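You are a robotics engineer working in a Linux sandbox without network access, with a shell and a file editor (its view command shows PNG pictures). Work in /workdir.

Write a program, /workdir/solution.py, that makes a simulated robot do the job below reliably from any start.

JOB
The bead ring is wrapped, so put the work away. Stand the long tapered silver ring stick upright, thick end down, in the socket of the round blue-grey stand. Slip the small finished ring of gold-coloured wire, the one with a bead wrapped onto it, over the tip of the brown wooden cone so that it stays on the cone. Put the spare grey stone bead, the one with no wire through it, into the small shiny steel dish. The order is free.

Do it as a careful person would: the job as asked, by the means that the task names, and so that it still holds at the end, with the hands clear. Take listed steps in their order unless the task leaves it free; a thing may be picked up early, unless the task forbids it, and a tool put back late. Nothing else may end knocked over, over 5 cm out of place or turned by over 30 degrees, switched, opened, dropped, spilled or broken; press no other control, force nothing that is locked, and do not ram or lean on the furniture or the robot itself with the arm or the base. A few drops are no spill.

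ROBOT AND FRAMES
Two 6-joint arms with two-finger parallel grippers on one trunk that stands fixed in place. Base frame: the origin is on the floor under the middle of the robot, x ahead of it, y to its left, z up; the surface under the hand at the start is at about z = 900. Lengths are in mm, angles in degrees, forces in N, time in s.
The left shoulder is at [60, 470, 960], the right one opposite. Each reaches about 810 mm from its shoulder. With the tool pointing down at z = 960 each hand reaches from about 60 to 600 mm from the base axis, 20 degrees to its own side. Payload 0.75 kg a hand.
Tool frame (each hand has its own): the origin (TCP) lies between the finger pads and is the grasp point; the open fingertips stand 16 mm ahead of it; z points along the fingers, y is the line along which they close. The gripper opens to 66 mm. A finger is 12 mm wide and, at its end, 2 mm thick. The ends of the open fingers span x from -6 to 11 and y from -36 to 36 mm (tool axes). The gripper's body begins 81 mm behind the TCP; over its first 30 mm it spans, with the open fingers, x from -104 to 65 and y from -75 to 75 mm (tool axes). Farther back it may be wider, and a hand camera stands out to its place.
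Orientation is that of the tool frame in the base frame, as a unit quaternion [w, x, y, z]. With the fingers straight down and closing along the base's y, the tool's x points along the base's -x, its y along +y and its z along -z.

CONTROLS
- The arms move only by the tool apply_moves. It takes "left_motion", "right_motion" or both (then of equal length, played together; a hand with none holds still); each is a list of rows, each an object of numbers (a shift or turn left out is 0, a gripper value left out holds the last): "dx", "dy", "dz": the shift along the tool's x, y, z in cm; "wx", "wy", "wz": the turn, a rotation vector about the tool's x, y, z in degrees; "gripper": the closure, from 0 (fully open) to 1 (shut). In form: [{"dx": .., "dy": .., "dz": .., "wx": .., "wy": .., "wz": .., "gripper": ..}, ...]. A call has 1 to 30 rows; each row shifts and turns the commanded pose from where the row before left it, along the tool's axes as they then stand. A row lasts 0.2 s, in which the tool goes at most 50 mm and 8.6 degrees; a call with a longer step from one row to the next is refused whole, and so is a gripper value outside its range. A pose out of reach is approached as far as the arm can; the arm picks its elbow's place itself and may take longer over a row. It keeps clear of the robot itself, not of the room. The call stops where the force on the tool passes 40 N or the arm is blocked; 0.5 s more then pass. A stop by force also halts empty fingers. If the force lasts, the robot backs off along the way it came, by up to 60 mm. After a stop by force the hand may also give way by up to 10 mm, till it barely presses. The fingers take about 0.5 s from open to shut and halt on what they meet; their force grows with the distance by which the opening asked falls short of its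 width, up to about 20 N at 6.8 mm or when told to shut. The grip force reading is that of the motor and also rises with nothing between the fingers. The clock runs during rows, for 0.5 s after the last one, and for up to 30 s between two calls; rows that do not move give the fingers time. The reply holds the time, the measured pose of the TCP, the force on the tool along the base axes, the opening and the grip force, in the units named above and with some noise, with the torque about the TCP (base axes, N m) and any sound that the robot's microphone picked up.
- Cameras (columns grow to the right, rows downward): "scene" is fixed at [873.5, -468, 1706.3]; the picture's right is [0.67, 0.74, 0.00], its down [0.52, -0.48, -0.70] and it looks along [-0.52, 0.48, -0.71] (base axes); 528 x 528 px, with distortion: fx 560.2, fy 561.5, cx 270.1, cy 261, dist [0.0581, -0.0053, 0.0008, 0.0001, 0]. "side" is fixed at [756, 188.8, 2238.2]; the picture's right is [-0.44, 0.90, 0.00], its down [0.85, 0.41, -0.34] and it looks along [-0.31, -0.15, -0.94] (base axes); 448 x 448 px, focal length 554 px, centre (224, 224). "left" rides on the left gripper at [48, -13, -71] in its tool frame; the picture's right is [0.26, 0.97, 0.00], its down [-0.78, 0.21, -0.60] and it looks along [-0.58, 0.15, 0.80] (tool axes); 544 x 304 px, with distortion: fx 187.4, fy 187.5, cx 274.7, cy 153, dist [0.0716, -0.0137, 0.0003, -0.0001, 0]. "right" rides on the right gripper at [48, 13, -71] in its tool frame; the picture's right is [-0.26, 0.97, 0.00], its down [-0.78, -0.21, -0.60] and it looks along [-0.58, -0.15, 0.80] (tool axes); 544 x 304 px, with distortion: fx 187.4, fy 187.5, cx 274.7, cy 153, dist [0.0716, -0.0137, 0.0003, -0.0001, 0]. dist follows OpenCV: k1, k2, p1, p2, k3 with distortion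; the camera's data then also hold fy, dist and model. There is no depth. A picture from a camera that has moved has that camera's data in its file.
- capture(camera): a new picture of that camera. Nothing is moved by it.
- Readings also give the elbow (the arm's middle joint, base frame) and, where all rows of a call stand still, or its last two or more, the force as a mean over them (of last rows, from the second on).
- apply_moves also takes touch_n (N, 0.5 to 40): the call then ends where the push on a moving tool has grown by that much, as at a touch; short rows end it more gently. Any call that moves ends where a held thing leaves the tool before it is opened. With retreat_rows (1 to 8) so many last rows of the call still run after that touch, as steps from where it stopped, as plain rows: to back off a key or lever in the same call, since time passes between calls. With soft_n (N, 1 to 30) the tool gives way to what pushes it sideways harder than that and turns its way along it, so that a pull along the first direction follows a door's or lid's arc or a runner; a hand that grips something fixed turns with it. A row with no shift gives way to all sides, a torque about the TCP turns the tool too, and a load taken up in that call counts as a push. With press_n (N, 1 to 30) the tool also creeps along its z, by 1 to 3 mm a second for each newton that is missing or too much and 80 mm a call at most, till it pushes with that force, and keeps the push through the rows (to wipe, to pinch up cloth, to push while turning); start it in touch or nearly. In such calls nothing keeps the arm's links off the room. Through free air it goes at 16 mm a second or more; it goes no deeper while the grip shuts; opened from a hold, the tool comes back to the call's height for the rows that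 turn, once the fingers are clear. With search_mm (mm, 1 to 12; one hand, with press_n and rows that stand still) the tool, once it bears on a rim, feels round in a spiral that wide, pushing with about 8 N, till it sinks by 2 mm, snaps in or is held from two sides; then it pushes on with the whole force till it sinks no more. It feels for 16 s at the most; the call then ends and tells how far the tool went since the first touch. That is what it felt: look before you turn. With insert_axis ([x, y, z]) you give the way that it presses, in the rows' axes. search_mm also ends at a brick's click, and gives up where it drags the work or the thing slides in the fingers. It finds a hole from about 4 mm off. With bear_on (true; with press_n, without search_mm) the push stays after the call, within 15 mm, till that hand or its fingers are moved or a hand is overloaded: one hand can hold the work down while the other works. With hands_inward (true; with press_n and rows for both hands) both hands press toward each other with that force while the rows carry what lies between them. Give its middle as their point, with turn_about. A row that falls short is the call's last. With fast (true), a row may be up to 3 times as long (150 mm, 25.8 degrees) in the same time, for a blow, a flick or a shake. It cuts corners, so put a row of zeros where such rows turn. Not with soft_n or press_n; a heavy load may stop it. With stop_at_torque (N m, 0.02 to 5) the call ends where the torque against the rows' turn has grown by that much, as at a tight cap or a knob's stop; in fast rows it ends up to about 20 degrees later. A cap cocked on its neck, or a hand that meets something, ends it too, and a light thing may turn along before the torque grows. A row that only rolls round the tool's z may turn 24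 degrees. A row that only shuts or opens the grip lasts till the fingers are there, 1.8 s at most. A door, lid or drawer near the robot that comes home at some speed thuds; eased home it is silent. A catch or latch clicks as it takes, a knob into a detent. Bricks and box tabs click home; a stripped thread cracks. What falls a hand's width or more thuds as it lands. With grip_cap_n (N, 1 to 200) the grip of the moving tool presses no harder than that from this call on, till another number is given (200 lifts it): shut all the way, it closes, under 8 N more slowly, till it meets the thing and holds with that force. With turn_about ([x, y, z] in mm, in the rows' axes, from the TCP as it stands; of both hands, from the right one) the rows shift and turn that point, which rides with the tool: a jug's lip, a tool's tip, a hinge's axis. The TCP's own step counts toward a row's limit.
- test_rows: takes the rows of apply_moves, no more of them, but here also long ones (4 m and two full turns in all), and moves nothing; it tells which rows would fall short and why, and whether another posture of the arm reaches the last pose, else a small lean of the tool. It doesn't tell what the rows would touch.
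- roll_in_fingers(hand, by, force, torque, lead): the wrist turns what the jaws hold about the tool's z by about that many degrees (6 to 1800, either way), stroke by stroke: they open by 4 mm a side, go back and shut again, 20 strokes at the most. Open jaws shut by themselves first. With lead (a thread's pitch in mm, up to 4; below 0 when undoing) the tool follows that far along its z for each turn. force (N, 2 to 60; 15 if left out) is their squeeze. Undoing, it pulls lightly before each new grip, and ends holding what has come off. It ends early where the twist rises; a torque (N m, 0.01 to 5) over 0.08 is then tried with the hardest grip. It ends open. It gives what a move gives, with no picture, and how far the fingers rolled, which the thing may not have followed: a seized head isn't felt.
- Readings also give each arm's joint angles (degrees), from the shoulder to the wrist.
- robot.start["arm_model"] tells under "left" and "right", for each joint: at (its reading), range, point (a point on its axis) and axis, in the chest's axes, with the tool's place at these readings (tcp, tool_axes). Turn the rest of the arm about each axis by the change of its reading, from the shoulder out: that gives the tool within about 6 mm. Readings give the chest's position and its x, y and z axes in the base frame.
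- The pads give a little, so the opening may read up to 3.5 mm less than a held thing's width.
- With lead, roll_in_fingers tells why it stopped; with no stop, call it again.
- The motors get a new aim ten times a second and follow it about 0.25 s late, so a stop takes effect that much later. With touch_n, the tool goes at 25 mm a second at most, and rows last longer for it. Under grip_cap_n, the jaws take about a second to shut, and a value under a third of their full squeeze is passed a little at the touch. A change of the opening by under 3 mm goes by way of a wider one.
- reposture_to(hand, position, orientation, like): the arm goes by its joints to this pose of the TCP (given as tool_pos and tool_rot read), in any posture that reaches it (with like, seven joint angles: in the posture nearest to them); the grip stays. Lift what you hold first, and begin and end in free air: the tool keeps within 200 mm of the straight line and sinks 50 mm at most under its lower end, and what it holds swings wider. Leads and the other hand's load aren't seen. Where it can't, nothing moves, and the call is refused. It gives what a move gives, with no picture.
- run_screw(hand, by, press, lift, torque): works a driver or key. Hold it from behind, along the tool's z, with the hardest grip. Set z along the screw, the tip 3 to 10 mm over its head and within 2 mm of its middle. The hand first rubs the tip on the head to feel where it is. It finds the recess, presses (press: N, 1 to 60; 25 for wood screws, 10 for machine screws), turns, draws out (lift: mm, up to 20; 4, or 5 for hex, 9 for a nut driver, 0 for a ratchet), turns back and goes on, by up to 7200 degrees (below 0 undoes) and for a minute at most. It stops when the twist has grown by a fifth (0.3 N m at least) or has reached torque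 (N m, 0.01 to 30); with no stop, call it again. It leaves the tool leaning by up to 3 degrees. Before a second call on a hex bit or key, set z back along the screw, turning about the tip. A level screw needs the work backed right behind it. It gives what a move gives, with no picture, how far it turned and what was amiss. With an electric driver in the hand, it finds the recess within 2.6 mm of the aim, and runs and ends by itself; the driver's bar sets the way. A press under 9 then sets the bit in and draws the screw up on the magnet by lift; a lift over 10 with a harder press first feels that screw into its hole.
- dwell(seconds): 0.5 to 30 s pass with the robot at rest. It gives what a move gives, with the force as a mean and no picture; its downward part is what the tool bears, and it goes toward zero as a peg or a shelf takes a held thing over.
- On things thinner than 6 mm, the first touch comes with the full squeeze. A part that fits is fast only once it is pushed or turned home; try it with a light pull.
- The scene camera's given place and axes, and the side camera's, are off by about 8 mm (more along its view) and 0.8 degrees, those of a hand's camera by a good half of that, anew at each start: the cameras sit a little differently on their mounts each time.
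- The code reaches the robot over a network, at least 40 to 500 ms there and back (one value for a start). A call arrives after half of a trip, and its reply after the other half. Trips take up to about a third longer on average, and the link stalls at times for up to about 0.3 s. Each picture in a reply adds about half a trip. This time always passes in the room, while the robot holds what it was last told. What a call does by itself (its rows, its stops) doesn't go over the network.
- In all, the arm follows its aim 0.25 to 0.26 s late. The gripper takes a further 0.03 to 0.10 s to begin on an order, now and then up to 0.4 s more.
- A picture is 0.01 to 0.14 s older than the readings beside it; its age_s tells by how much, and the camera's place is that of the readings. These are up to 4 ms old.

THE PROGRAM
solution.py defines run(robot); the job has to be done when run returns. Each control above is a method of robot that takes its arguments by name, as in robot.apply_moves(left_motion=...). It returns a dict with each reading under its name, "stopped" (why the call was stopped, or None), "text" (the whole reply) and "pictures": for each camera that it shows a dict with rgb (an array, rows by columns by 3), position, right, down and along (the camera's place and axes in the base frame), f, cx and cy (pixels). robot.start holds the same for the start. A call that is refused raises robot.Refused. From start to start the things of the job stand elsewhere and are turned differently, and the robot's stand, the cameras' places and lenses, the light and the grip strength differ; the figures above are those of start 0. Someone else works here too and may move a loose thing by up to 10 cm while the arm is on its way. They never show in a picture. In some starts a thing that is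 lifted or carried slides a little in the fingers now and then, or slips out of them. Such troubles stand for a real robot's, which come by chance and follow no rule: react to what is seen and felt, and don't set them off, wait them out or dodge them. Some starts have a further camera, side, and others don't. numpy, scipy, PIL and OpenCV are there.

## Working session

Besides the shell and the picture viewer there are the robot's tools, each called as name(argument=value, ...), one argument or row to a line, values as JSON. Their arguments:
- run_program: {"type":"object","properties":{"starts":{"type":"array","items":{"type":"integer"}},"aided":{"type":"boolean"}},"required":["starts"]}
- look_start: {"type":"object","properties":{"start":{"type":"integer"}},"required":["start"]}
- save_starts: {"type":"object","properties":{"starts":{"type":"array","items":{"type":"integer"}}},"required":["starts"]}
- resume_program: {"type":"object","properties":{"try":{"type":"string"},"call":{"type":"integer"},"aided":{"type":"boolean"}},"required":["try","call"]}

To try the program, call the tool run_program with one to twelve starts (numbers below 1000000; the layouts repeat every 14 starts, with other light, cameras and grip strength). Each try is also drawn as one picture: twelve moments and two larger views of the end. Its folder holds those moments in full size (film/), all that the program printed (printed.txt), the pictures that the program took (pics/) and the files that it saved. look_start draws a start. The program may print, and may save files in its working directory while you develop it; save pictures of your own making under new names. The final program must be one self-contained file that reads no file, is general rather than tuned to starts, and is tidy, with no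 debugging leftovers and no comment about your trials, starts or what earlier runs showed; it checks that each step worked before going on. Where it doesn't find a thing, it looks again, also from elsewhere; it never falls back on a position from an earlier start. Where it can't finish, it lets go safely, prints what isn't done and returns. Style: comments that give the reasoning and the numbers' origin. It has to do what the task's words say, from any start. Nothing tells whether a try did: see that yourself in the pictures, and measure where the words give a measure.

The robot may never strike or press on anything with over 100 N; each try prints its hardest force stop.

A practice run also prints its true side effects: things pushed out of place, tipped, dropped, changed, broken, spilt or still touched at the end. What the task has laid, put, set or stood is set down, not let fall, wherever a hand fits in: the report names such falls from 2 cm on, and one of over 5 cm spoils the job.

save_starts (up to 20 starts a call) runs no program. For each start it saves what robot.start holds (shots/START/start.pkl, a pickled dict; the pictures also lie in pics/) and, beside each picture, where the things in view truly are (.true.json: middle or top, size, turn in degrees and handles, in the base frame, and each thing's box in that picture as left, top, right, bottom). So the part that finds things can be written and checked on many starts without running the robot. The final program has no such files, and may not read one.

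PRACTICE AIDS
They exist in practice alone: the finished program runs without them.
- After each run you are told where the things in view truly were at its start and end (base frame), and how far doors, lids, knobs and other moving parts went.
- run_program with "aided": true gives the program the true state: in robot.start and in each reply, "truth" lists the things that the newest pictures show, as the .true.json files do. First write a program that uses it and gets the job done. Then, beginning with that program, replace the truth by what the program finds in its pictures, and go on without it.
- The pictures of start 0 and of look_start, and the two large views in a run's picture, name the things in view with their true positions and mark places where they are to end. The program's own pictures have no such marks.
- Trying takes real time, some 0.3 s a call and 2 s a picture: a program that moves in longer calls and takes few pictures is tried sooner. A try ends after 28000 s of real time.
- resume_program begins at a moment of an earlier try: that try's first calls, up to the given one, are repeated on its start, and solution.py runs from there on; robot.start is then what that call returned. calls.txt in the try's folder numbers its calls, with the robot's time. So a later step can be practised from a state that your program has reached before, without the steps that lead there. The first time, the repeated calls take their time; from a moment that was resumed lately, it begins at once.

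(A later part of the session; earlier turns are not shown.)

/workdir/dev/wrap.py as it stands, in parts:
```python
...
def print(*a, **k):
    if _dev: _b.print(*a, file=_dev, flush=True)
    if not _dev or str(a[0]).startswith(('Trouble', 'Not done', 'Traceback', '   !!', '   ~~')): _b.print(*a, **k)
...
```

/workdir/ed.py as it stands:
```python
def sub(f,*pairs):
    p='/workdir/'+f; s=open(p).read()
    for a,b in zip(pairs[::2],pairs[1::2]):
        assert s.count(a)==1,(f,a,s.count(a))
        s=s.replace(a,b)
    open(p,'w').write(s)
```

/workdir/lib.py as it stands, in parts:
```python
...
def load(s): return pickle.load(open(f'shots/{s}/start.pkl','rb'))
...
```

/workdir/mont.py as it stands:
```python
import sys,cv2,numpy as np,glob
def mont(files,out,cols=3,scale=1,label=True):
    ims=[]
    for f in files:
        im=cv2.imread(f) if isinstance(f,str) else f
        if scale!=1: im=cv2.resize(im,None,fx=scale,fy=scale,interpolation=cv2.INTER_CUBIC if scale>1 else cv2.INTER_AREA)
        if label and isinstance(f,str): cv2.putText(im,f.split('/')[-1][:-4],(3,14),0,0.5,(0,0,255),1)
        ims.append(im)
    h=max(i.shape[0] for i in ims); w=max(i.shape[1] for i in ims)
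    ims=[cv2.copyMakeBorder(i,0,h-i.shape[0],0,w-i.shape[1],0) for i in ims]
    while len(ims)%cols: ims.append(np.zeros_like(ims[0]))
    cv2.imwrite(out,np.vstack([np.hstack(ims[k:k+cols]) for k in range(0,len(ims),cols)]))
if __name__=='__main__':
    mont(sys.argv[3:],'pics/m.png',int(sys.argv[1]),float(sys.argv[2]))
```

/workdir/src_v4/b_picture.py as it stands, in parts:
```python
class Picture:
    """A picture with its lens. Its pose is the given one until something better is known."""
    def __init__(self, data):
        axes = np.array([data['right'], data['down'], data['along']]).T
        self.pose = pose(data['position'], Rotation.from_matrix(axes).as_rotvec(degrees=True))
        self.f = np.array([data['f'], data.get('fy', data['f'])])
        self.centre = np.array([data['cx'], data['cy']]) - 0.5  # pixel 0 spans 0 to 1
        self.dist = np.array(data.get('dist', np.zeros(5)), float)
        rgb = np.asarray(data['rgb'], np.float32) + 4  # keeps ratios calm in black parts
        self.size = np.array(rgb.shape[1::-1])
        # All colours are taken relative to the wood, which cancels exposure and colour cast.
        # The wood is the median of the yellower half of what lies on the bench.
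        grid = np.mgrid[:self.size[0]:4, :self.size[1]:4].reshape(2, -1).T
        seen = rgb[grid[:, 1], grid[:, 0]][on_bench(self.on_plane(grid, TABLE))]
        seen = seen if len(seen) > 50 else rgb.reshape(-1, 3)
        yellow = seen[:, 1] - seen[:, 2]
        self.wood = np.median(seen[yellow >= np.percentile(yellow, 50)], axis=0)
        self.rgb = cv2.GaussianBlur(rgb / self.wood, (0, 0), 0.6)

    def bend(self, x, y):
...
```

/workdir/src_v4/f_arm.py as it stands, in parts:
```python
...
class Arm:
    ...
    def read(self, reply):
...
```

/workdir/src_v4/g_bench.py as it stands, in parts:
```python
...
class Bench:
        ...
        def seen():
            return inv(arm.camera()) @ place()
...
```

View /workdir/pics/m.png

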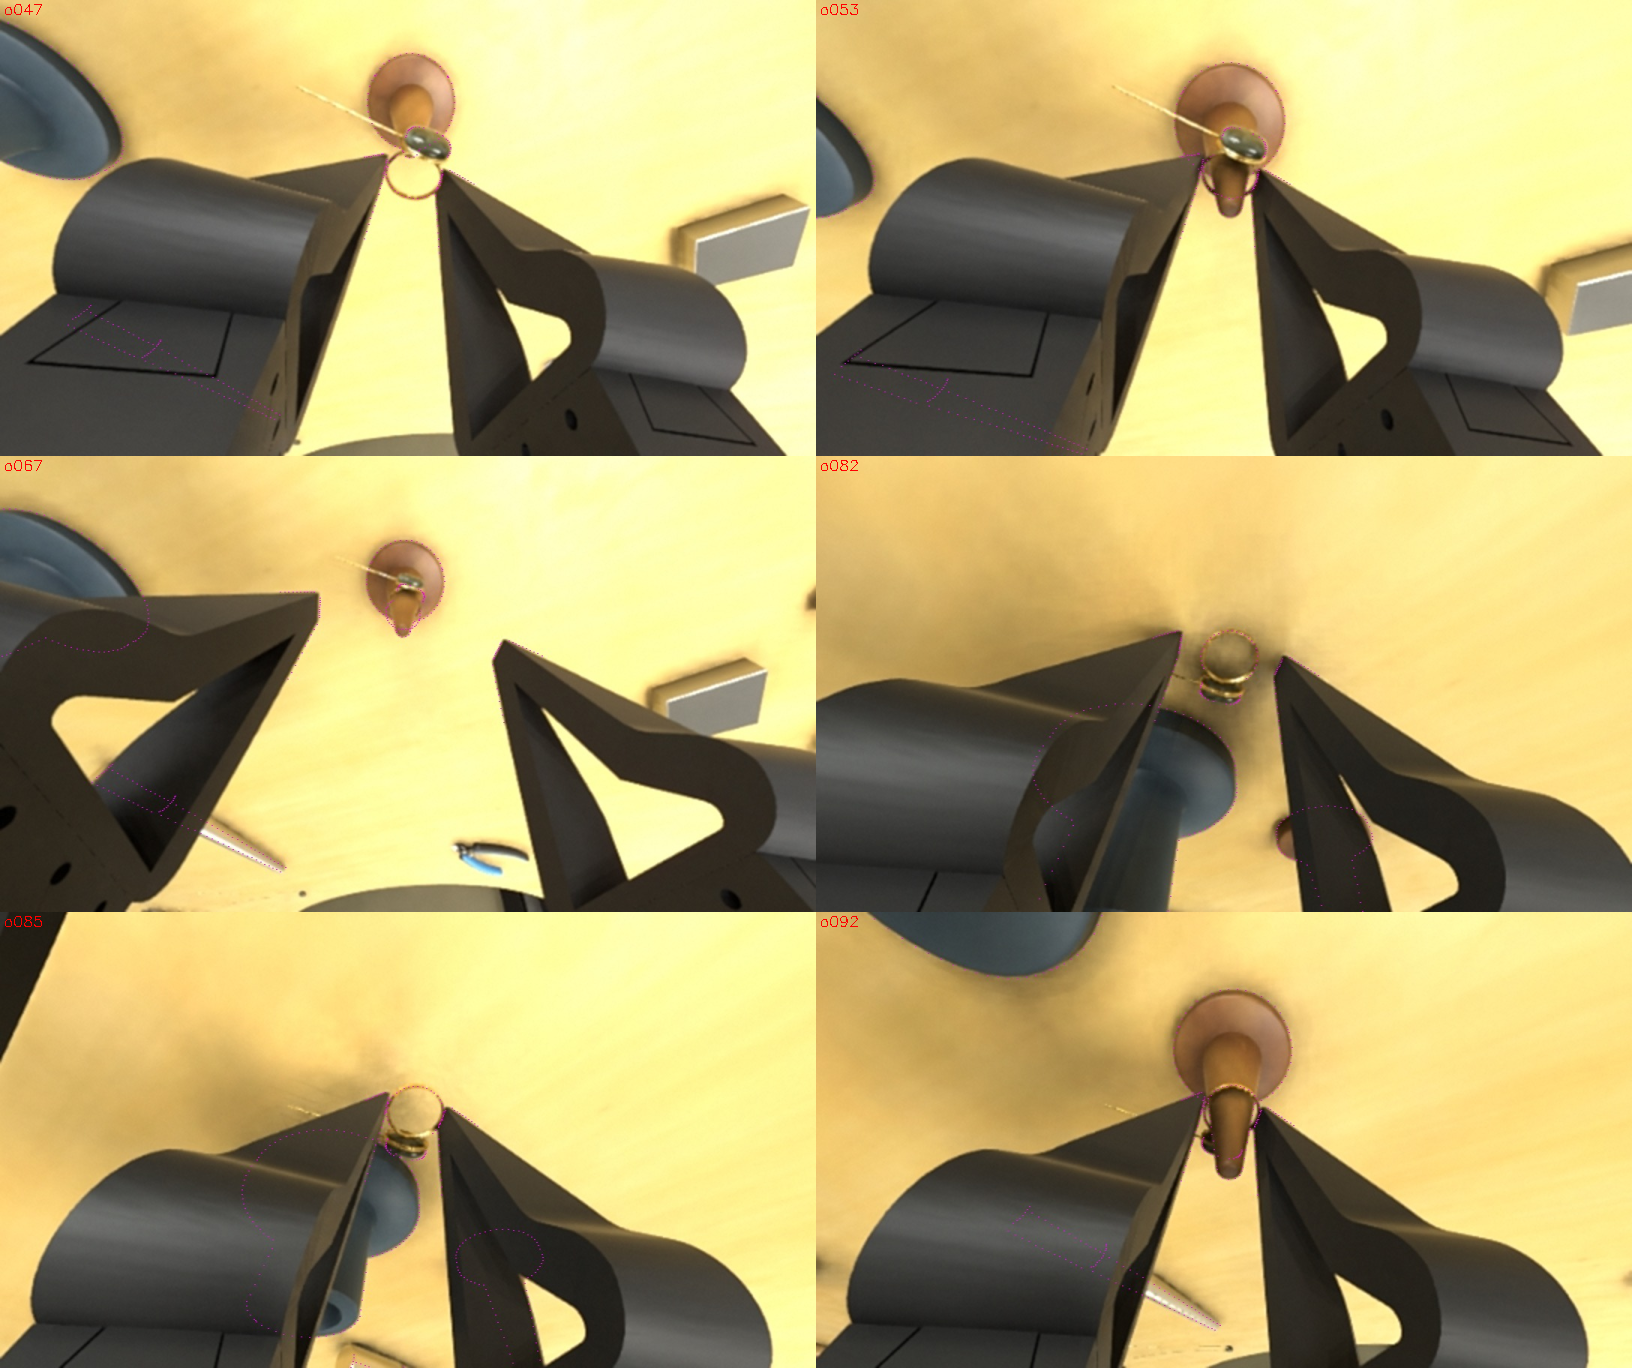

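```bash
cd /workdir && cat > t28.py <<'E'
exec(open('rp.py').read().split("if __name__")[0])
for d in sorted(glob.glob('runs/01[2-5]_start*/log.pkl')):
    L=pickle.load(open(d,'rb')); o={}
    for n,kw,r in L:
        if n in('capture','start'):
            for c,p in r['pictures'].items():
                o.setdefault(c,[]).append(Picture(p).wood-4)
    print(d[5:-8],*[f"{c[:2]} {np.min(w,0).astype(int)}-{np.max(w,0).astype(int)}" if c in('left','right') else f"{c[:2]} {w[0].astype(int)}" for c,w in sorted(o.items())])
E
timeout 500 python3 t28.py
```

```text
012_start10 le [177 143  81]-[207 170  99] ri [144 116  64]-[208 170 100] sc [192 155  87] si [194 164  96]
012_start11 le [188 161  97]-[237 206 129] ri [176 146  87]-[222 190 118] sc [224 193 119] si [234 208 132]
012_start12 le [204 184 117]-[253 232 150] ri [166 142  87]-[232 206 128] sc [234 198 118] si [242 208 131]
012_start2 le [226 194 115]-[255 227 139] ri [222 181 105]-[255 234 151] sc [242 213 132] si [232 193 113]
012_start5 le [216 191 113]-[254 235 143] ri [187 161  99]-[235 213 136] sc [224 201 125] si [254 219 132]
012_start7 le [175 148  91]-[225 190 115] ri [149 131  76]-[208 185 113] sc [194 168 102] si [210 183 112]
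013_start11 le [188 161  97]-[238 207 129] ri [170 142  87]-[215 187 117] sc [224 193 119] si [234 208 132]
013_start14 le [162 129  81]-[232 194 124] ri [166 139  88]-[241 206 135] sc [214 183 120] si [186 157 102]
013_start15 le [224 195 113]-[255 240 141] ri [174 140  83]-[255 228 146] sc [241 210 120] si [236 205 123]
013_start16 le [177 155 101]-[216 190 125] ri [161 134  82]-[208 176 114] sc [218 187 122] si [217 188 124]
013_start17 le [207 184 116]-[255 230 155] ri [213 170 100]-[252 207 125] sc [232 197 120] si [213 200 126]
013_start18 le [249 221 143]-[255 254 175] ri [201 178 115]-[239 216 143] sc [210 187 126] si [245 219 144]
013_start19 le [197 171 106]-[238 208 130] ri [158 132  82]-[215 181 114] sc [210 178 112] si [194 159  95]
013_start20 le [221 193 122]-[254 231 153] ri [192 165 104]-[255 239 162] sc [209 179 115] si [228 199 129]
013_start21 le [179 141  80]-[225 179 105] ri [133 112  66]-[189 161  99] sc [188 163  98] si [204 169 101]
013_start23 le [195 163  97]-[238 202 128] ri [170 139  81]-[225 190 118] sc [206 171 100] si [212 185 115]
013_start24 le [171 143  86]-[208 174 105] ri [132 110  66]-[190 158  98] sc [201 162  92] si [168 139  82]
014_start15 le [218 189 111]-[255 234 139] ri [176 142  85]-[255 232 147] sc [241 210 120] si [236 205 123]
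014_start16 le [168 145  94]-[224 196 130] ri [154 127  80]-[203 174 112] sc [218 187 122] si [217 188 124]
014_start17 le [211 186 120]-[250 222 143] ri [208 165  94]-[255 217 132] sc [232 197 120] si [213 200 126]
014_start22 le [188 167 115]-[254 233 161] ri [192 168 113]-[236 214 149] sc [246 214 137] si [254 235 157]
014_start23 le [197 165 101]-[231 195 123] ri [170 139  81]-[225 190 118] sc [206 171 100] si [212 185 115]
014_start25 le [216 189 119]-[255 225 141] ri [179 147  89]-[254 223 142] sc [255 249 141] si [229 192 118]
014_start26 le [194 169 101]-[223 198 125] ri [171 144  85]-[228 196 118] sc [225 193 118] si [227 195 121]
014_start27 le [183 150  88]-[236 200 123] ri [159 132  83]-[199 166 104] sc [224 190 124] si [224 196 129]
015_start28 le [139 120  78]-[210 187 118] ri [171 148  90]-[225 205 132] sc [202 174 108] si [220 196 124]
015_start29 le [209 177 107]-[250 211 132] ri [172 151  92]-[210 187 119] sc [212 181 107] si [234 205 124]
015_start30 le [185 154  90]-[224 188 112] ri [189 157  89]-[253 215 132] sc [207 177 104] si [232 196 118]
015_start31 le [205 170 101]-[242 203 123] ri [190 155  94]-[229 195 121] sc [228 192 115] si [229 193 119]
015_start32 le [219 179 118]-[255 228 151] ri [177 148  98]-[228 196 133] sc [226 196 127] si [212 185 126]
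015_start33 le [182 152  98]-[232 197 130] ri [159 138  89]-[203 178 119] sc [204 181 122] si [175 162 106]
015_start34 le [228 196 113]-[255 241 146] ri [195 165  98]-[243 212 128] sc [232 202 121] si [242 196 112]
015_start35 le [251 223 141]-[255 254 167] ri [215 174 104]-[254 218 138] sc [218 194 126] si [214 188 115]
015_start36 le [190 167 109]-[255 240 153] ri [148 123  76]-[204 177 111] sc [217 187 116] si [224 198 126]
015_start37 le [215 190 123]-[254 235 158] ri [197 179 119]-[235 218 149] sc [253 227 151] si [206 180 115]
015_start38 le [252 219 130]-[255 245 149] ri [171 140  81]-[235 201 124] sc [224 194 116] si [220 195 122]
015_start39 le [216 187 110]-[242 212 129] ri [169 145  85]-[219 198 123] sc [168 151  93] si [252 210 122]
```

```bash
cd /workdir && (timeout 280 python3 rp.py 015_start35 67 > /tmp/a35.txt &) ; timeout 280 python3 rp.py 013_start18 60 > /tmp/a18.txt; sleep 5; cat > /tmp/e.py <<'E'
import sys; sys.path.insert(0,'/workdir')
from ed import sub
sub('src/b_picture.py',
'''        # The wood is the median of the yellower half of what lies on the bench.
''','''        # The wood is the median of the yellower half of what lies on the bench, as far as that
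        # isn't overexposed. Where it is, its red and green are restored from its blue.
''',
'''        yellow = seen[:, 1] - seen[:, 2]
        self.wood = np.median(seen[yellow >= np.percentile(yellow, 50)], axis=0)
        self.rgb = cv2.GaussianBlur(rgb / self.wood, (0, 0), 0.6)
''','''        yellowness, sound = seen[:, 1] - seen[:, 2], seen[:, 0] < 255
        count = max(40, np.sum(sound & (yellowness >= np.median(yellowness))))
        relative = rgb / np.median(seen[np.argsort(-yellowness * sound)[:count]], axis=0)
        clipped = (rgb >= 255) & (rgb[..., 2:] < 195)
        self.rgb = cv2.GaussianBlur(np.maximum(relative, relative[..., 2:] * clipped), (0, 0), 0.6)
''')
E
python3 /tmp/e.py; (timeout 280 python3 rp.py 015_start35 67 > /tmp/b35.txt &) ; timeout 280 python3 rp.py 013_start18 60 > /tmp/b18.txt; sleep 5; for n in 35 18; do paste -d'\n' <(grep LOOK /tmp/a$n.txt) <(grep LOOK /tmp/b$n.txt) | sed -E 's/\[m[0-9]+ d[0-9.]+ (n[0-9]+) (r[0-9.]+)\]/\1\2/g; s/ [0-9.]+s / /' | cut -c1-150; done
```

```text
  LOOK 3 l ('cone',) ok fing:0.97 n60r0.38 stand:0.40 stand:0.26 stand:0.24 cone:0.78 cone:0.23 cone:0.19 cone:0.28 n55r0.21 dish:0.39 dish:0.30 dish:
  LOOK 3 l ('cone',) ok fing:0.99 n60r0.39 stand:0.26 stand:0.43 stand:0.24 stand:0.25 cone:0.85 n54r0.23 dish:0.43 dish:0.11 dish:0.30 dish:0.27
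  LOOK 5 l ('stand',) ok stand:0.80 stand:0.17 stand:0.25 stand:0.14 socket:0.94 n86r0.19 dish:0.85 dish:0.20 dish:0.10 stand:0.80
  LOOK 5 l ('stand',) ok stand:0.86 stand:0.18 stand:0.27 stand:0.13 socket:0.94 n87r0.19 dish:0.87 dish:0.32 dish:0.28 stand:0.85
  LOOK 8 r ('stand',) ok fing:0.99 n60r0.42 stand:0.60 n82r0.22 cone:0.94 n87r0.28 dish:0.88 dish:0.21 dish:0.04 stand:0.75
  LOOK 8 r ('stand',) ok fing:0.99 n60r0.42 stand:0.73 n82r0.22 cone:0.95 n87r0.30 dish:0.88 dish:0.21 dish:-0.01 stand:0.76
  LOOK 10 r ('stick',) ok dish:0.25 dish:0.09 dish:0.23 lying_stick*:0.84 lying_stick*:0.83 lying_stick*:0.84 lying_stick*:0.40 lying_stick*:0.41 n83r
  LOOK 10 r ('stick',) ok dish:0.25 dish:0.08 dish:0.13 dish:0.22 lying_stick*:0.84 lying_stick*:0.83 lying_stick*:0.84 lying_stick*:0.41 lying_stick*
  LOOK 12 r ('dish',) ok stand:0.04 stand:0.40 stand:0.20 stand:0.14 dish:0.90 dish:0.24 dish:0.17 dish:0.24 stand:0.40 n72r0.24
  LOOK 12 r ('dish',) ok stand:0.04 stand:0.37 stand:0.20 stand:0.27 stand:0.13 dish:0.93 dish:0.24 dish:0.26 dish:0.20 stand:0.32 n72r0.24
  LOOK 14 r ('bead',) ok bead*:0.92 ring*:0.46 n40r0.14
  LOOK 14 r ('bead',) ok bead*:0.93 ring*:0.46 n40r0.17
  LOOK 16 r ('bead',) ok bead:0.92 n40r0.14
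  LOOK 16 r ('bead',) ok bead:0.93 n40r0.18
  LOOK 20 r ('bead',) ok bead:0.83 n40r0.18
  LOOK 20 r ('bead',) ok bead:0.83 n40r0.17
  LOOK 24 r ('dish',) ok dish:0.64 n56r0.26
  LOOK 24 r ('dish',) ok dish:0.69 n56r0.22
  LOOK 26 r ('dish',) ok dish:0.57 n46r0.20
  LOOK 26 r ('dish',) ok dish:0.57 n46r0.20
  LOOK 30 r ('dish',) ok stand:0.23 stand:0.37 stand:0.21 stand:0.25 stand:0.30 stand:0.13 dish:0.89 n72r0.21
  LOOK 30 r ('dish',) ok stand:0.21 stand:0.40 stand:0.22 stand:0.24 stand:0.26 dish:0.89 n72r0.22
  LOOK 33 l ('ring',) ok stand:0.86 n102r0.22 cone:0.88 n79r0.19 ring*:0.76 n52r0.54
  LOOK 33 l ('ring',) ok stand:0.91 n102r0.21 cone:0.92 n79r0.18 ring*:0.81 n53r0.57
  LOOK 35 l ('ring',) ok cone:0.04 cone:0.20 cone:0.23 ring:0.78 n52r0.57
  LOOK 35 l ('ring',) ok cone:0.05 ring:0.78 n51r0.55
  LOOK 41 l ('ring',) ok cone:0.00 cone:0.19 ring:0.63 n47r0.57
  LOOK 41 l ('ring',) ok cone:0.00 cone:0.07 ring:0.68 n37r0.62
  LOOK 44 l ('ring',) ok cone:0.00 cone:0.22 ring:0.75 n44r0.35
  LOOK 44 l ('ring',) ok cone:0.00 cone:0.21 ring:0.79 n45r0.28
  LOOK 47 l ('cone',) ok stand:0.36 stand:0.42 stand:0.28 stand:0.10 stand:0.30 cone:0.47 n38r0.67 ring:0.73 n42r0.47
  LOOK 47 l ('cone',) ok stand:0.80 n49r0.22 cone:0.73 n46r0.25 ring:0.88 n48r0.51
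  LOOK 49 l ('cone',) ok stand:0.45 cone:0.58 n44r0.64 ring:0.69 n41r0.43
  LOOK 49 l ('cone',) ok stand:0.78 n43r0.24 cone:0.79 n55r0.31 ring:0.86 n47r0.45
  LOOK 53 l ('cone',) MISS cone:0.38 cone:0.25 cone:0.40 cone:0.25 cone:0.07 cone:0.24 ring:0.48 n29r0.61
  LOOK 53 l ('cone',) ok cone:0.81 n58r0.26 ring:0.69 n34r0.63
  LOOK 57 l ('cone',) ok stand:0.74 n49r0.22 cone:0.61 n48r0.40 ring:0.77 n44r0.32
  LOOK 57 l ('cone',) ok stand:0.81 n49r0.18 cone:0.70 n48r0.39 ring:0.88 n47r0.46
  LOOK 61 l ('cone',) ok stand:0.68 n44r0.30 cone:0.71 n54r0.24 ring:0.72 n40r0.34
  LOOK 61 l ('cone',) ok stand:0.75 n44r0.26 cone:0.80 n54r0.22 ring:0.86 n43r0.51
  LOOK 63 l ('cone',) ok cone:0.71 n58r0.30 ring:0.50 n32r0.53
  LOOK 63 l ('cone',) ok cone:0.80 n59r0.27 ring:0.63 n31r0.52
  LOOK 67 l ('cone',) ok stand:0.30 stand:0.31 stand:0.23 stand:0.24 stand:0.21 cone:0.58 n48r0.26
  LOOK 67 l ('cone',) ok stand:0.34 stand:0.22 stand:0.35 stand:0.28 cone:0.89 n62r0.23
  LOOK 3 l ('cone',) ok fing:0.98 n60r0.30 stand:0.70 stand:0.37 stand:0.23 stand:0.26 socket:0.72 n43r0.22 cone:0.77 cone:0.27 cone:0.31 n59r0.30 dis
  LOOK 3 l ('cone',) ok fing:0.99 n60r0.31 stand:0.77 stand:0.43 stand:0.19 stand:0.24 stand:0.25 socket:0.71 n47r0.20 cone:0.84 n59r0.27 dish:0.74 di
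  LOOK 5 l ('stand',) ok stand:0.78 n86r0.25 cone:0.89 n74r0.24 dish:0.85 dish:0.14 dish:0.25 dish:0.22 dish:0.20 stand:0.88
  LOOK 5 l ('stand',) ok stand:0.92 n86r0.27 cone:0.94 n75r0.27 dish:0.87 dish:0.15 dish:0.22 dish:0.33 dish:0.06 stand:0.92
  LOOK 8 r ('stand',) ok fing:0.99 n60r0.31 stand:0.81 n87r0.24 cone:0.95 n86r0.24 dish:0.74 dish:0.10 dish:0.24 dish:0.14 stand:0.80
  LOOK 8 r ('stand',) ok fing:0.99 n60r0.31 stand:0.81 n87r0.25 cone:0.96 n86r0.23 dish:0.74 dish:0.10 dish:0.24 dish:0.14 stand:0.80
  LOOK 10 r ('stick',) ok dish:0.25 dish:0.14 lying_stick*:0.84 lying_stick*:0.84 lying_stick*:0.84 n82r0.53
  LOOK 10 r ('stick',) ok dish:0.25 dish:0.17 lying_stick*:0.85 lying_stick*:0.85 lying_stick*:0.85 lying_stick*:0.42 n84r0.52
  LOOK 12 r ('dish',) ok stand:0.11 stand:0.45 stand:0.25 stand:0.08 stand:0.24 dish:0.88 dish:0.26 dish:0.07 stand:0.38 n72r0.30
  LOOK 12 r ('dish',) ok stand:0.13 stand:0.44 stand:0.27 stand:0.08 stand:0.27 dish:0.88 dish:0.27 dish:0.07 stand:0.40 n72r0.32
  LOOK 14 r ('bead',) ok stand:0.32 stand:0.28 stand:0.23 stand:0.26 bead*:0.93 ring*:0.45 n40r0.18
  LOOK 14 r ('bead',) ok stand:0.32 stand:0.29 stand:0.24 stand:0.26 bead*:0.93 ring*:0.45 n40r0.19
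  LOOK 16 r ('bead',) ok dish:0.88 n34r0.27 bead:0.93 n40r0.24
  LOOK 16 r ('bead',) ok dish:0.88 n34r0.29 bead:0.93 n40r0.23
  LOOK 20 r ('bead',) ok bead:0.83 n40r0.31
  LOOK 20 r ('bead',) ok bead:0.83 n40r0.32
  LOOK 24 r ('dish',) ok stand:0.00 stand:0.30 stand:0.22 dish:0.63 n56r0.30
  LOOK 24 r ('dish',) ok stand:0.00 stand:0.29 stand:0.23 dish:0.64 n56r0.29
  LOOK 26 r ('dish',) ok stand:0.00 stand:0.12 stand:0.00 stand:0.17 stand:0.20 stand:0.12 stand:0.18 dish:0.55 n45r0.28
  LOOK 26 r ('dish',) ok stand:0.00 stand:0.16 stand:0.00 stand:0.19 stand:0.21 stand:0.12 stand:0.18 dish:0.55 n46r0.32
  LOOK 30 r ('dish',) ok stand:0.13 stand:0.45 stand:0.24 stand:0.04 stand:0.24 dish:0.88 n72r0.26
  LOOK 30 r ('dish',) ok stand:0.11 stand:0.43 stand:0.29 stand:0.04 stand:0.24 dish:0.87 n72r0.27
  LOOK 33 l ('ring',) ok stand:0.18 stand:0.18 stand:0.24 cone:0.71 n61r0.20 ring*:0.82 n53r0.61
  LOOK 33 l ('ring',) ok stand:0.15 stand:0.26 stand:0.18 cone:0.80 n61r0.20 ring*:0.86 n53r0.60
  LOOK 35 l ('ring',) ok ring:0.77 n52r0.61
  LOOK 35 l ('ring',) ok ring:0.76 n52r0.67
  LOOK 40 l ('ring',) ok ring:0.71 n48r0.56
  LOOK 40 l ('ring',) ok ring:0.72 n49r0.50
  LOOK 43 l ('ring',) ok ring:0.63 n36r0.26
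  LOOK 43 l ('ring',) ok ring:0.80 n48r0.43
  LOOK 45 l ('cone',) ok stand:0.48 cone:0.69 n44r0.26 ring:0.73 n44r0.51
  LOOK 45 l ('cone',) ok stand:0.56 cone:0.60 n45r0.27 ring:0.85 n46r0.49
  LOOK 47 l ('cone',) ok stand:0.46 cone:0.74 n51r0.30 ring:0.72 n42r0.53
  LOOK 47 l ('cone',) ok stand:0.47 cone:0.78 n52r0.35 ring:0.78 n43r0.54
  LOOK 49 l ('cone',) ok stand:0.40 stand:0.40 stand:0.25 stand:0.19 cone:0.70 n57r0.29 ring:0.50 n31r0.59
  LOOK 49 l ('cone',) ok stand:0.44 stand:0.43 stand:0.26 stand:0.24 cone:0.82 n59r0.32 ring:0.58 n34r0.67
  LOOK 53 l ('cone',) ok stand:0.39 stand:0.37 stand:0.24 stand:0.24 stand:0.28 cone:0.87 n62r0.20
  LOOK 53 l ('cone',) ok stand:0.43 stand:0.41 stand:0.21 stand:0.24 stand:0.31 stand:0.14 stand:0.26 cone:0.92 n62r0.20
  LOOK 55 l ('stand',) ok stand:0.86 n86r0.20 cone:0.85 n48r0.32 dish:0.14 dish:0.99 dish:0.25 dish:0.22 dish:0.17 dish:0.19 stand:0.86
  LOOK 55 l ('stand',) ok stand:0.88 n86r0.20 cone:0.86 n48r0.35 dish:0.18 dish:0.99 dish:0.26 dish:0.26 dish:0.21 dish:0.01 stand:0.89
  LOOK 58 r ('stick',) ok lying_stick:0.85 n84r0.51
  LOOK 58 r ('stick',) ok lying_stick:0.85 n83r0.49
  LOOK 60 r ('stick',) ok lying_stick:0.86 n72r0.71
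  LOOK 60 r ('stick',) ok lying_stick:0.86 n69r0.69
```

```bash
cd /workdir && for r in runs/01[2-5]_start*; do echo -n "$(basename $r | sed 's/_start/-/') "; sed -n '/GRIP (0, 10)/,/let_go/p' $r/dev.txt | grep LOOK | sed -E 's/.* ring:([-0-9.]+)( \[(m[0-9]+|NO) d([0-9.]+))?.*/\1(\3,\4)/' | head -6 | tr '\n' ' ' | cut -c1-120; echo; done | grep -v '^$'
```

```text
012-10 0.79(m0,0.5) 0.77(m1,0.1) 0.74(m0,0.0) 0.50(m1,0.1) 
012-11 0.81(m1,0.8) 0.74(m1,0.2) 0.76(m1,0.1) 0.49(m1,0.1) 
012-12 0.78(m2,1.2) 0.80(m1,0.2) 0.78(m0,0.1) 0.54(m1,0.4) 
012-2 0.75(m1,0.7) 0.76(m1,0.5) 0.71(m1,0.3) 0.51(m0,0.2) 
012-5 0.77(m0,0.8) 0.77(m0,0.6) 0.74(m0,0.5) 0.53(m0,0.4) 
012-7 0.75(m1,1.0) 0.75(m1,0.6) 0.68(m0,0.3) 0.52(m1,0.4) 
013-11 0.74(m0,0.9) 0.78(m1,0.3) 0.76(m0,0.2) 0.55(m1,0.4) 
013-14 0.72(m1,0.8) 0.77(m1,0.5) 0.74(m0,0.3) 0.49(m1,0.3) 
013-15 0.73(m2,1.7) 0.79(m1,0.2) 0.84(m0,0.1) 0.63(m3,0.8) 
013-16 0.70(m1,1.0) 0.78(m1,0.1) 0.75(m0,0.0) 0.52(m0,0.1) 
013-17 0.71(m1,1.1) 0.72(m1,0.9) 0.70(m1,0.6) 0.49(m0,0.4) 
013-18 0.63(m0,0.7) 0.73(m1,0.5) 0.69(m1,0.3) 0.49(m1,0.3) 
013-19 0.79(m0,0.6) 0.79(m1,0.6) 0.76(m0,0.4) 0.51(m0,0.3) 
013-20 0.65(m2,1.5) 0.74(m2,0.4) 0.72(m1,0.0) 0.56(m1,0.2) 
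013-21 0.74(m2,1.2) 0.72(m0,0.3) 0.67(m0,0.1) 0.49(m0,0.3) 
013-22 
013-23 0.65(m1,0.8) 0.75(m2,0.1) 0.72(m2,0.2) 0.44(,) 
013-24 0.78(m1,0.3) 0.73(m2,0.2) 0.75(m1,0.1) 0.48(m0,0.1) 
014-15 0.77(m1,1.1) 0.88(m1,0.7) 0.83(m1,0.4) 0.65(NO,0.0) 
014-16 0.78(m0,0.6) 0.78(m1,0.1) 0.73(m1,0.2) 0.54(m0,0.1) 
014-17 0.72(m1,0.9) 0.72(m1,0.5) 0.70(m1,0.3) 0.51(m0,0.2) 
014-22 0.78(m0,0.5) 0.77(m0,0.2) 0.74(m0,0.1) 0.52(m1,0.0) 
014-23 0.68(m1,1.0) 0.73(m0,0.4) 0.74(m0,0.3) 0.52(m0,0.1) 
014-25 0.79(m0,0.7) 0.71(NO,0.0) 0.66(m1,0.4) 0.62(m0,0.3) 
014-26 0.76(m0,0.6) 0.75(m1,0.1) 0.74(m2,0.1) 0.53(NO,0.0) 
014-27 0.83(m1,0.7) 0.78(m1,0.3) 0.75(m0,0.2) 0.57(m1,0.2) 
015-28 0.69(m1,1.0) 0.69(NO,0.0) 0.67(m1,0.3) 0.50(m2,0.4) 
015-29 0.59(m4,2.0) 0.84(m2,0.4) 0.84(m1,0.3) 0.64(NO,0.0) 
015-30 0.74(m1,0.6) 0.78(NO,0.0) 0.72(m0,0.0) 0.47(m0,0.0) 
015-31 0.69(m1,1.0) 0.72(m0,0.2) 0.70(m0,0.2) 0.48(m1,0.1) 
015-32 0.70(NO,0.0) 0.66(m27,1.5) 0.76(m1,0.5) 0.75(m1,0.6) 0.52(NO,0.0) 
015-33 0.72(m1,1.3) 0.69(m1,0.3) 0.66(m0,0.2) 0.53(m0,0.3) 
015-34 0.74(NO,0.0) 0.73(NO,0.0) 0.73(NO,0.0) 0.57(m25,2.3) 
015-35 0.75(m2,1.4) 0.73(m2,0.5) 0.69(m0,0.3) 0.48(m1,0.4) 0.77(m0,0.3) 0.72(m0,0.1) 
015-36 0.78(m25,1.5) 0.80(NO,0.0) 0.77(m1,0.4) 0.21(,) 
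015-37 0.69(m3,1.6) 0.75(m2,0.4) 0.73(m1,0.3) 0.53(m0,0.2) 
015-38 0.82(m3,0.8)   LOOK 55 l ('cone',) ok 0.4s cone:0.83 [m0 d0.6 n71 r0.33]   LOOK 58 r ('cone',) ok 0.5s cone:0.85 [m0 d1.
015-39 0.78(m0,0.4) 0.77(m2,0.3) 0.73(m1,0.2) 0.53(m1,0.1) 
```

```bash
cd /workdir && for s in 34 36 32; do sed -n '/GRIP (0, 10)/,/let_go/p' runs/015_start$s/dev.txt | grep -E 'LOOK|GRIP' | sed -E 's/(stand|dish):-?0\.[0-4][0-9] ?//g' | cut -c1-190; done; python3 - <<'E'
import cv2,re
from mont import mont
ims=[]
for s in (34,36,32):
    t=open(f'runs/015_start{s}/dev.txt').read(); t=t[t.index('GRIP (0, 10)'):]
    for n in re.findall(r'LOOK (\d+)',t)[:4]:
        im=cv2.resize(cv2.imread(f'runs/015_start{s}/o{int(n):03d}.jpg')[130:330,460:660],None,fx=2,fy=2,interpolation=cv2.INTER_CUBIC); cv2.putText(im,f'{s}/{n}',(3,14),0,0.5,(0,0,255),1); ims.append(im)
mont(ims,'pics/m.png',4)
E
```

```text
 43 l GRIP (0, 10) gap=20.1 gf=8.2 tip=[393.7 130.3 899.5]
  LOOK 45 l ('ring',) MISS 1.2s ring:0.74 [NO d0.0 n22 r0.63] [NO d0.0 n22 r0.63]
  LOOK 47 l ('cone',) ok 1.8s cone:0.85 [m2 d3.5 n43 r0.17] ring:0.73 [NO d0.0 n22 r0.88] [NO d0.0 n22 r0.88]
  LOOK 51 l ('cone',) ok 1.3s cone:0.78 [m3 d1.5 n50 r0.66] ring:0.73 [NO d0.0 n22 r0.81] [NO d0.0 n22 r0.81]
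  LOOK 54 l ('cone',) ok 1.1s cone:0.78 [m1 d2.1 n74 r0.29] ring:0.57 [m25 d2.3 n42 r0.67]
 55 l GRIP (36.1,) gap=35.9 gf=0.1 tip=[484.4 -19.3 952.3]
 40 l GRIP (0, 10) gap=19.7 gf=8.8 tip=[275.6  70.6 901.4]
  LOOK 42 l ('ring',) ok 0.7s cone:0.62 ring:0.78 [m25 d1.5 n39 r0.66]
  LOOK 44 l ('cone',) ok 1.2s cone:0.85 [m0 d1.0 n54 r0.32] ring:0.80 [NO d0.0 n23 r0.82] [m8 d2.0 n49 r0.65]
  LOOK 46 l ('cone',) ok 0.9s cone:0.78 [m0 d0.2 n53 r0.26] ring:0.77 [m1 d0.4 n49 r0.60]
  LOOK 48 l ('cone',) ok 0.7s cone:0.73 [m6 d3.8 n62 r0.52] ring:0.21
 49 l GRIP (35.8,) gap=35.7 gf=0.0 tip=[478.3  44.5 959.4]
 43 l GRIP (0, 10) gap=19.7 gf=9.6 tip=[369.7 257.2 898.9]
  LOOK 45 l ('ring',) MISS 0.8s ring:0.70 [NO d0.0 n34 r0.71] [NO d0.0 n34 r0.71]
  LOOK 47 l ('cone',) ok 2.0s cone:0.71 [m0 d0.6 n51 r0.38] ring:0.66 [m27 d1.5 n47 r0.62]
  LOOK 49 l ('cone',) ok 2.7s cone:0.68 [m0 d0.1 n47 r0.24] ring:0.76 [m1 d0.5 n48 r0.68]
  LOOK 52 l ('cone',) ok 2.7s cone:0.66 [m0 d0.2 n46 r0.32] ring:0.75 [m1 d0.6 n48 r0.69]
  LOOK 54 l ('cone',) ok 2.8s cone:0.64 [m9 d2.5 n54 r0.47] ring:0.52 [NO d0.0 n14 r0.89] [m11 d3.6 n33 r0.67]
 55 l GRIP (35.6,) gap=35.6 gf=0.1 tip=[355.2 143.6 956.4]
```

View /workdir/pics/m.png

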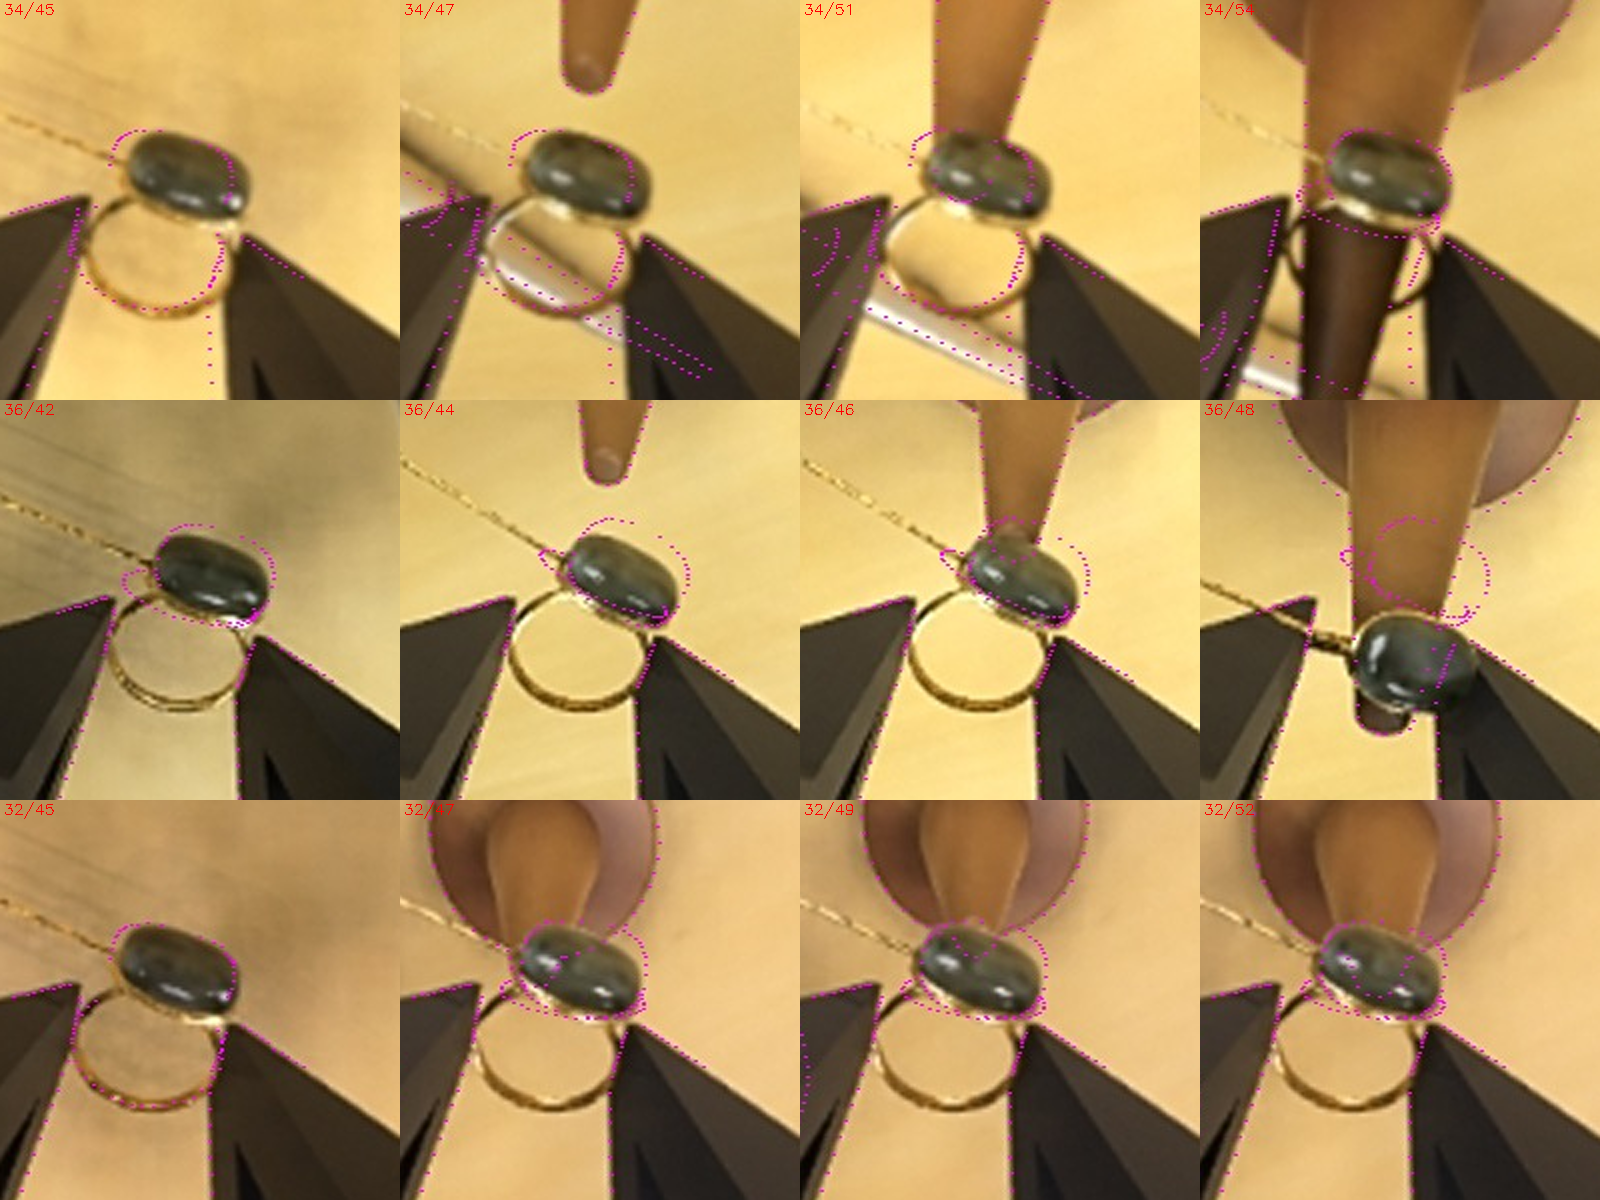

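```bash
cd /workdir && diff runs/013_start24/solution.py runs/015_start36/solution.py | head -230
```

```text
179a180,183
> def bright_line(inner, on, outer):
>     return (light(on) - np.maximum(light(inner), light(outer))) / 0.1
> 
> 
269c273
<     """The third of a circle round the stick that faces the eye."""
---
>     """The third of a circle round a solid that faces the eye."""
363a368
> SMALL = ('bead', 'ring')
382c387,388
<     lightness, blue, red = tones(pic.sample(uv))
---
>     colours = pic.sample(uv)
>     lightness, blue, red = tones(colours)
385c391
<     if name in ('bead', 'ring'):  # a dark speck with nothing dark anywhere around it
---
>     if name in SMALL:  # a dark speck with nothing as dark around it, and mostly bare wood
387c393,394
<         score = (1 - soft / cv2.erode(soft, (patch(15, 17) > 0).astype(np.uint8))) * shown / 0.3
---
>         score = (1 - soft / cv2.erode(soft, (patch(15, 17) > 0).astype(np.uint8))) / 0.3
>         score *= cv2.filter2D(is_wood(colours) * shown, -1, patch(15, 20)) > 0.7
418c425
<         self.slots, self.used = {}, set()
---
>         self.slots, self.known, self.used = {}, set(), set()
422c429
<         return name in self.slots
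---
>         return name in self.known
436c443,444
<         if name not in self:
---
>         self.known.add(name)
>         if name not in self.slots:
462c470
<         prior, P = self.x.copy(), self.P
---
>         prior, P, found = self.x.copy(), self.P, len(matches(pic, shape, T, 1.5)[0])
482c490,491
<         if len(X) < 8 or pull @ P @ pull > 28:
---
>         # If the belief has dragged the outline off what was found, it has lost many of its points.
>         if len(X) < max(8, 0.75 * found) or pull @ P @ pull > 28:
715a725,729
> def focus(name, T):
>     """The x and y at which to look at a thing with the pose T; of the stick, the handle tells the most."""
>     return carry(T, [(-70 * (name == 'stick'), 0, 0)])[0, :2]
> 
> 
720c734,735
<         self.calibrated = set()
---
>         self.calibrated = set()  # the arms whose camera has seen their own fingertips
>         self.swept = set()      # the things for which the whole bench has been searched in vain
760,761c775,777
<     def track(self, pic, arm, shape, place, name=None):
<         """Looks for a shape where it is expected, and corrects the belief by it."""
---
>     def track(self, pic, arm, shape, place, name=None, needed=True):
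>         """Looks for a shape where it is expected, and corrects the belief by it. The outline of
>         a half hidden thing may catch on a finger's edge, so it is used only if needed."""
767,768c783,784
<         if score < 0.45:
<             return False
---
>         if score < (0.45 if needed else 0.65):
>             return score >= 0.45
780,781c796,797
<         for v in candidates(pic, name, 320 if name in ('bead', 'ring') else 420):
<             if near is not None and norm(v[:2] - near[:2]) > 120:
---
>         for v in candidates(pic, name, 320 if name in SMALL else 420):
>             if v[0] < EDGE - 15 or near is not None and norm(v[:2] - near[:2]) > 120:
805c821
<             if (known and self.track(pic, arm, shape, lambda: self.place(name), name)
---
>             if (known and self.track(pic, arm, shape, lambda: self.place(name), name, held or name in names)
812a829,831
>         def ordered(places):
>             return places if near is None else sorted(places, key=lambda X: norm(X - near[:2]))
> 
814,818c833,836
<             # From afar the ring and the bead are just specks, which a hand has to tell apart.
<             kind = 'bead' if name == 'ring' else name
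<             places = [carry(frame(v), focus)[0]
<                       for camera in fixed for v in candidates(Picture(pictures(camera)), kind)]
<             return places if near is None else sorted(places, key=lambda X: norm(X - near))
---
>             pics = [Picture(pictures(camera)) for camera in ('scene', 'side') if camera in start]
>             if name in SMALL:  # from afar the ring and the bead are just specks
>                 return ordered([spot[:2] for pic in pics for spot in spots(pic, name)])
>             return ordered([focus(name, frame(v)) for pic in pics for v in candidates(pic, name)])
820,821c838
<         focus = [(-70 * (name == 'stick'), 0, 0)]  # of the stick, the handle tells the most
<         fixed = [camera for camera in ('scene', 'side') if camera in self.robot.start['pictures']]
---
>         start = self.robot.start['pictures']
823c840
<             near = carry(self.place(name), focus)[0]
---
>             near = focus(name, self.place(name))
826c843
<             yield from likely(self.robot.start['pictures'].get)
---
>             yield from likely(start.get)
831,832c848,865
<         grid = [np.array((x, y, TABLE)) for y in range(-525, 526, 150) for x in (290, 420, 550)]
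<         yield from grid if near is None else sorted(grid, key=lambda X: norm(X - near))
---
>         if name not in self.swept:  # between the fingers, a hand's camera sees a strip 120 mm wide
>             yield from ordered([np.array((x, y)) for y in range(-500, 501, 100) for x in range(250, 551, 100)])
>             self.swept.add(name)
> 
>     def view(self, name, X, arm):
>         """Takes a close picture of the place X, and returns it if it shows the thing."""
>         def over(tilt, turn):  # 130 mm up, the hand clears all that stands on the bench
>             return (pose((*X, TABLE)) @ aim(arm.azimuth(X) + turn, tilt)
>                     @ pose((15, 0, -130 / np.cos(np.radians(tilt)) - tilt / 3)))
> 
>         choice = self.choose(arm, over, leans(50, (0, 30, -30)))
>         if choice is None:
>             return None
>         self.park(self.other(arm))
>         if arm not in self.holder.values():
>             arm.opening = 66
>         arm.travel(over(*choice))
>         return self.look(arm, name)
835c868,869
<         """Goes and takes a picture of a thing from close by, with the given arm or else the nearer one."""
---
>         """Searches for a thing, with the given arm or else the nearer one, and returns a close
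>         picture of it. What shows off to the side has to stand a second look from straight above."""
838,852c872,874
<             if any(norm(X[:2] - Y) < 35 for Y in tried):
<                 continue
<             tried.append(X[:2])
<             eyes = arm or self.nearest(X)
< 
<             def view(tilt, turn):  # 130 mm up, the hand clears all that stands on the bench
<                 return (pose((*X[:2], TABLE)) @ aim(eyes.azimuth(X) + turn, tilt)
<                         @ pose((15, 0, -130 / np.cos(np.radians(tilt)) - tilt / 3)))
<             choice = self.choose(eyes, view, leans(50, (0, 30, -30)))
<             if choice:
<                 self.park(self.other(eyes))
<                 if eyes not in self.holder.values():
<                     eyes.opening = 66
<                 eyes.travel(view(*choice))
<                 pic = self.look(eyes, name)
---
>             while all(norm(X - Y) > 35 for Y in tried):
>                 tried.append(X)
>                 pic = self.view(name, X, arm or self.nearest(X))
854c876,879
<                     return pic
---
>                     X = focus(name, self.place(name))
>                     if norm(X - tried[-1]) < 45:
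>                         return pic
>             self.belief.known.discard(name)
959c984
<         if abs(off[0]) < (5 if name == 'stick' else 2) and abs(off[1]) < 3.5:
---
>         if (np.abs(off) < ((5, 3.5, 6) if name == 'stick' else (2, 3.5, 3.5))).all():
1065,1066c1090,1105
<     pic = bench.inspect('cone')
<     return finds(pic, hanging, raised(pose(bench.where('cone')), 38), (1.5, 1.5, 6, 0, 0, 180))[1] > 0.35
---
>     def wire(eye):
>         X, tangent = circle(9.9, 0, 36, eye)
>         front = unit(X[:, :2]) @ unit(eye[:2]) > 0.3
>         return [(X[front], tangent[front], bright_line, 0.7)]
> 
>     def shows(pic):
>         """The cone hides either the stone or the wire's free side. Together they score over 0.5,
>         a bare cone under 0.3."""
>         cone = pose(bench.where('cone'))
>         return pic and (finds(pic, hanging, raised(cone, 38), (1.5, 1.5, 6, 0, 0, 180))[1]
>                         + finds(pic, wire, raised(cone, 42), (1.5, 1.5, 8, 10, 10, 0))[1]) > 0.4
> 
>     if shows(bench.inspect('cone')):
>         return True
>     X = bench.where('cone')[:2]
>     return shows(bench.view('cone', X, bench.other(bench.nearest(X))))
1171c1210,1217
<         bench.belief.blur('stand', (2, 2, 0, 0, 0, 0))  # it is loose, and gives way to the stick
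---
>         # The stand is loose and gives way, and the stick may turn and slide in the fingers.
>         bench.belief.blur('stand', (2, 2, 0, 0, 0, 0))
>         bench.belief.blur('stick', (1.5, 0, 0.5, 0, 1.5, 0))
> 
>     def check_depth(least):
>         x, y, z = offset()
>         if -z < least or np.hypot(x, y) > 7:
>             raise Trouble('the stick has not gone into the socket')
1179a1226
>     bench.loosen('stick')
1191c1238,1239
<     for aside, height in ((-3.5, -3), (2, -7), (1, -12)):
---
>     # The heights asked lie some 3 mm too deep, since the joints' friction holds the hand back.
>     for aside, height in ((-3.5, -3), (3, -4), (3, -8), (1, -12)):
1193,1195c1241
<     x, y, z = offset()
<     if z > -3 or np.hypot(x, y) > 6:
<         raise Trouble('the stick has not gone into the socket')
---
>     check_depth(3)
1197c1243
<     offset()
---
>     check_depth(12)
```

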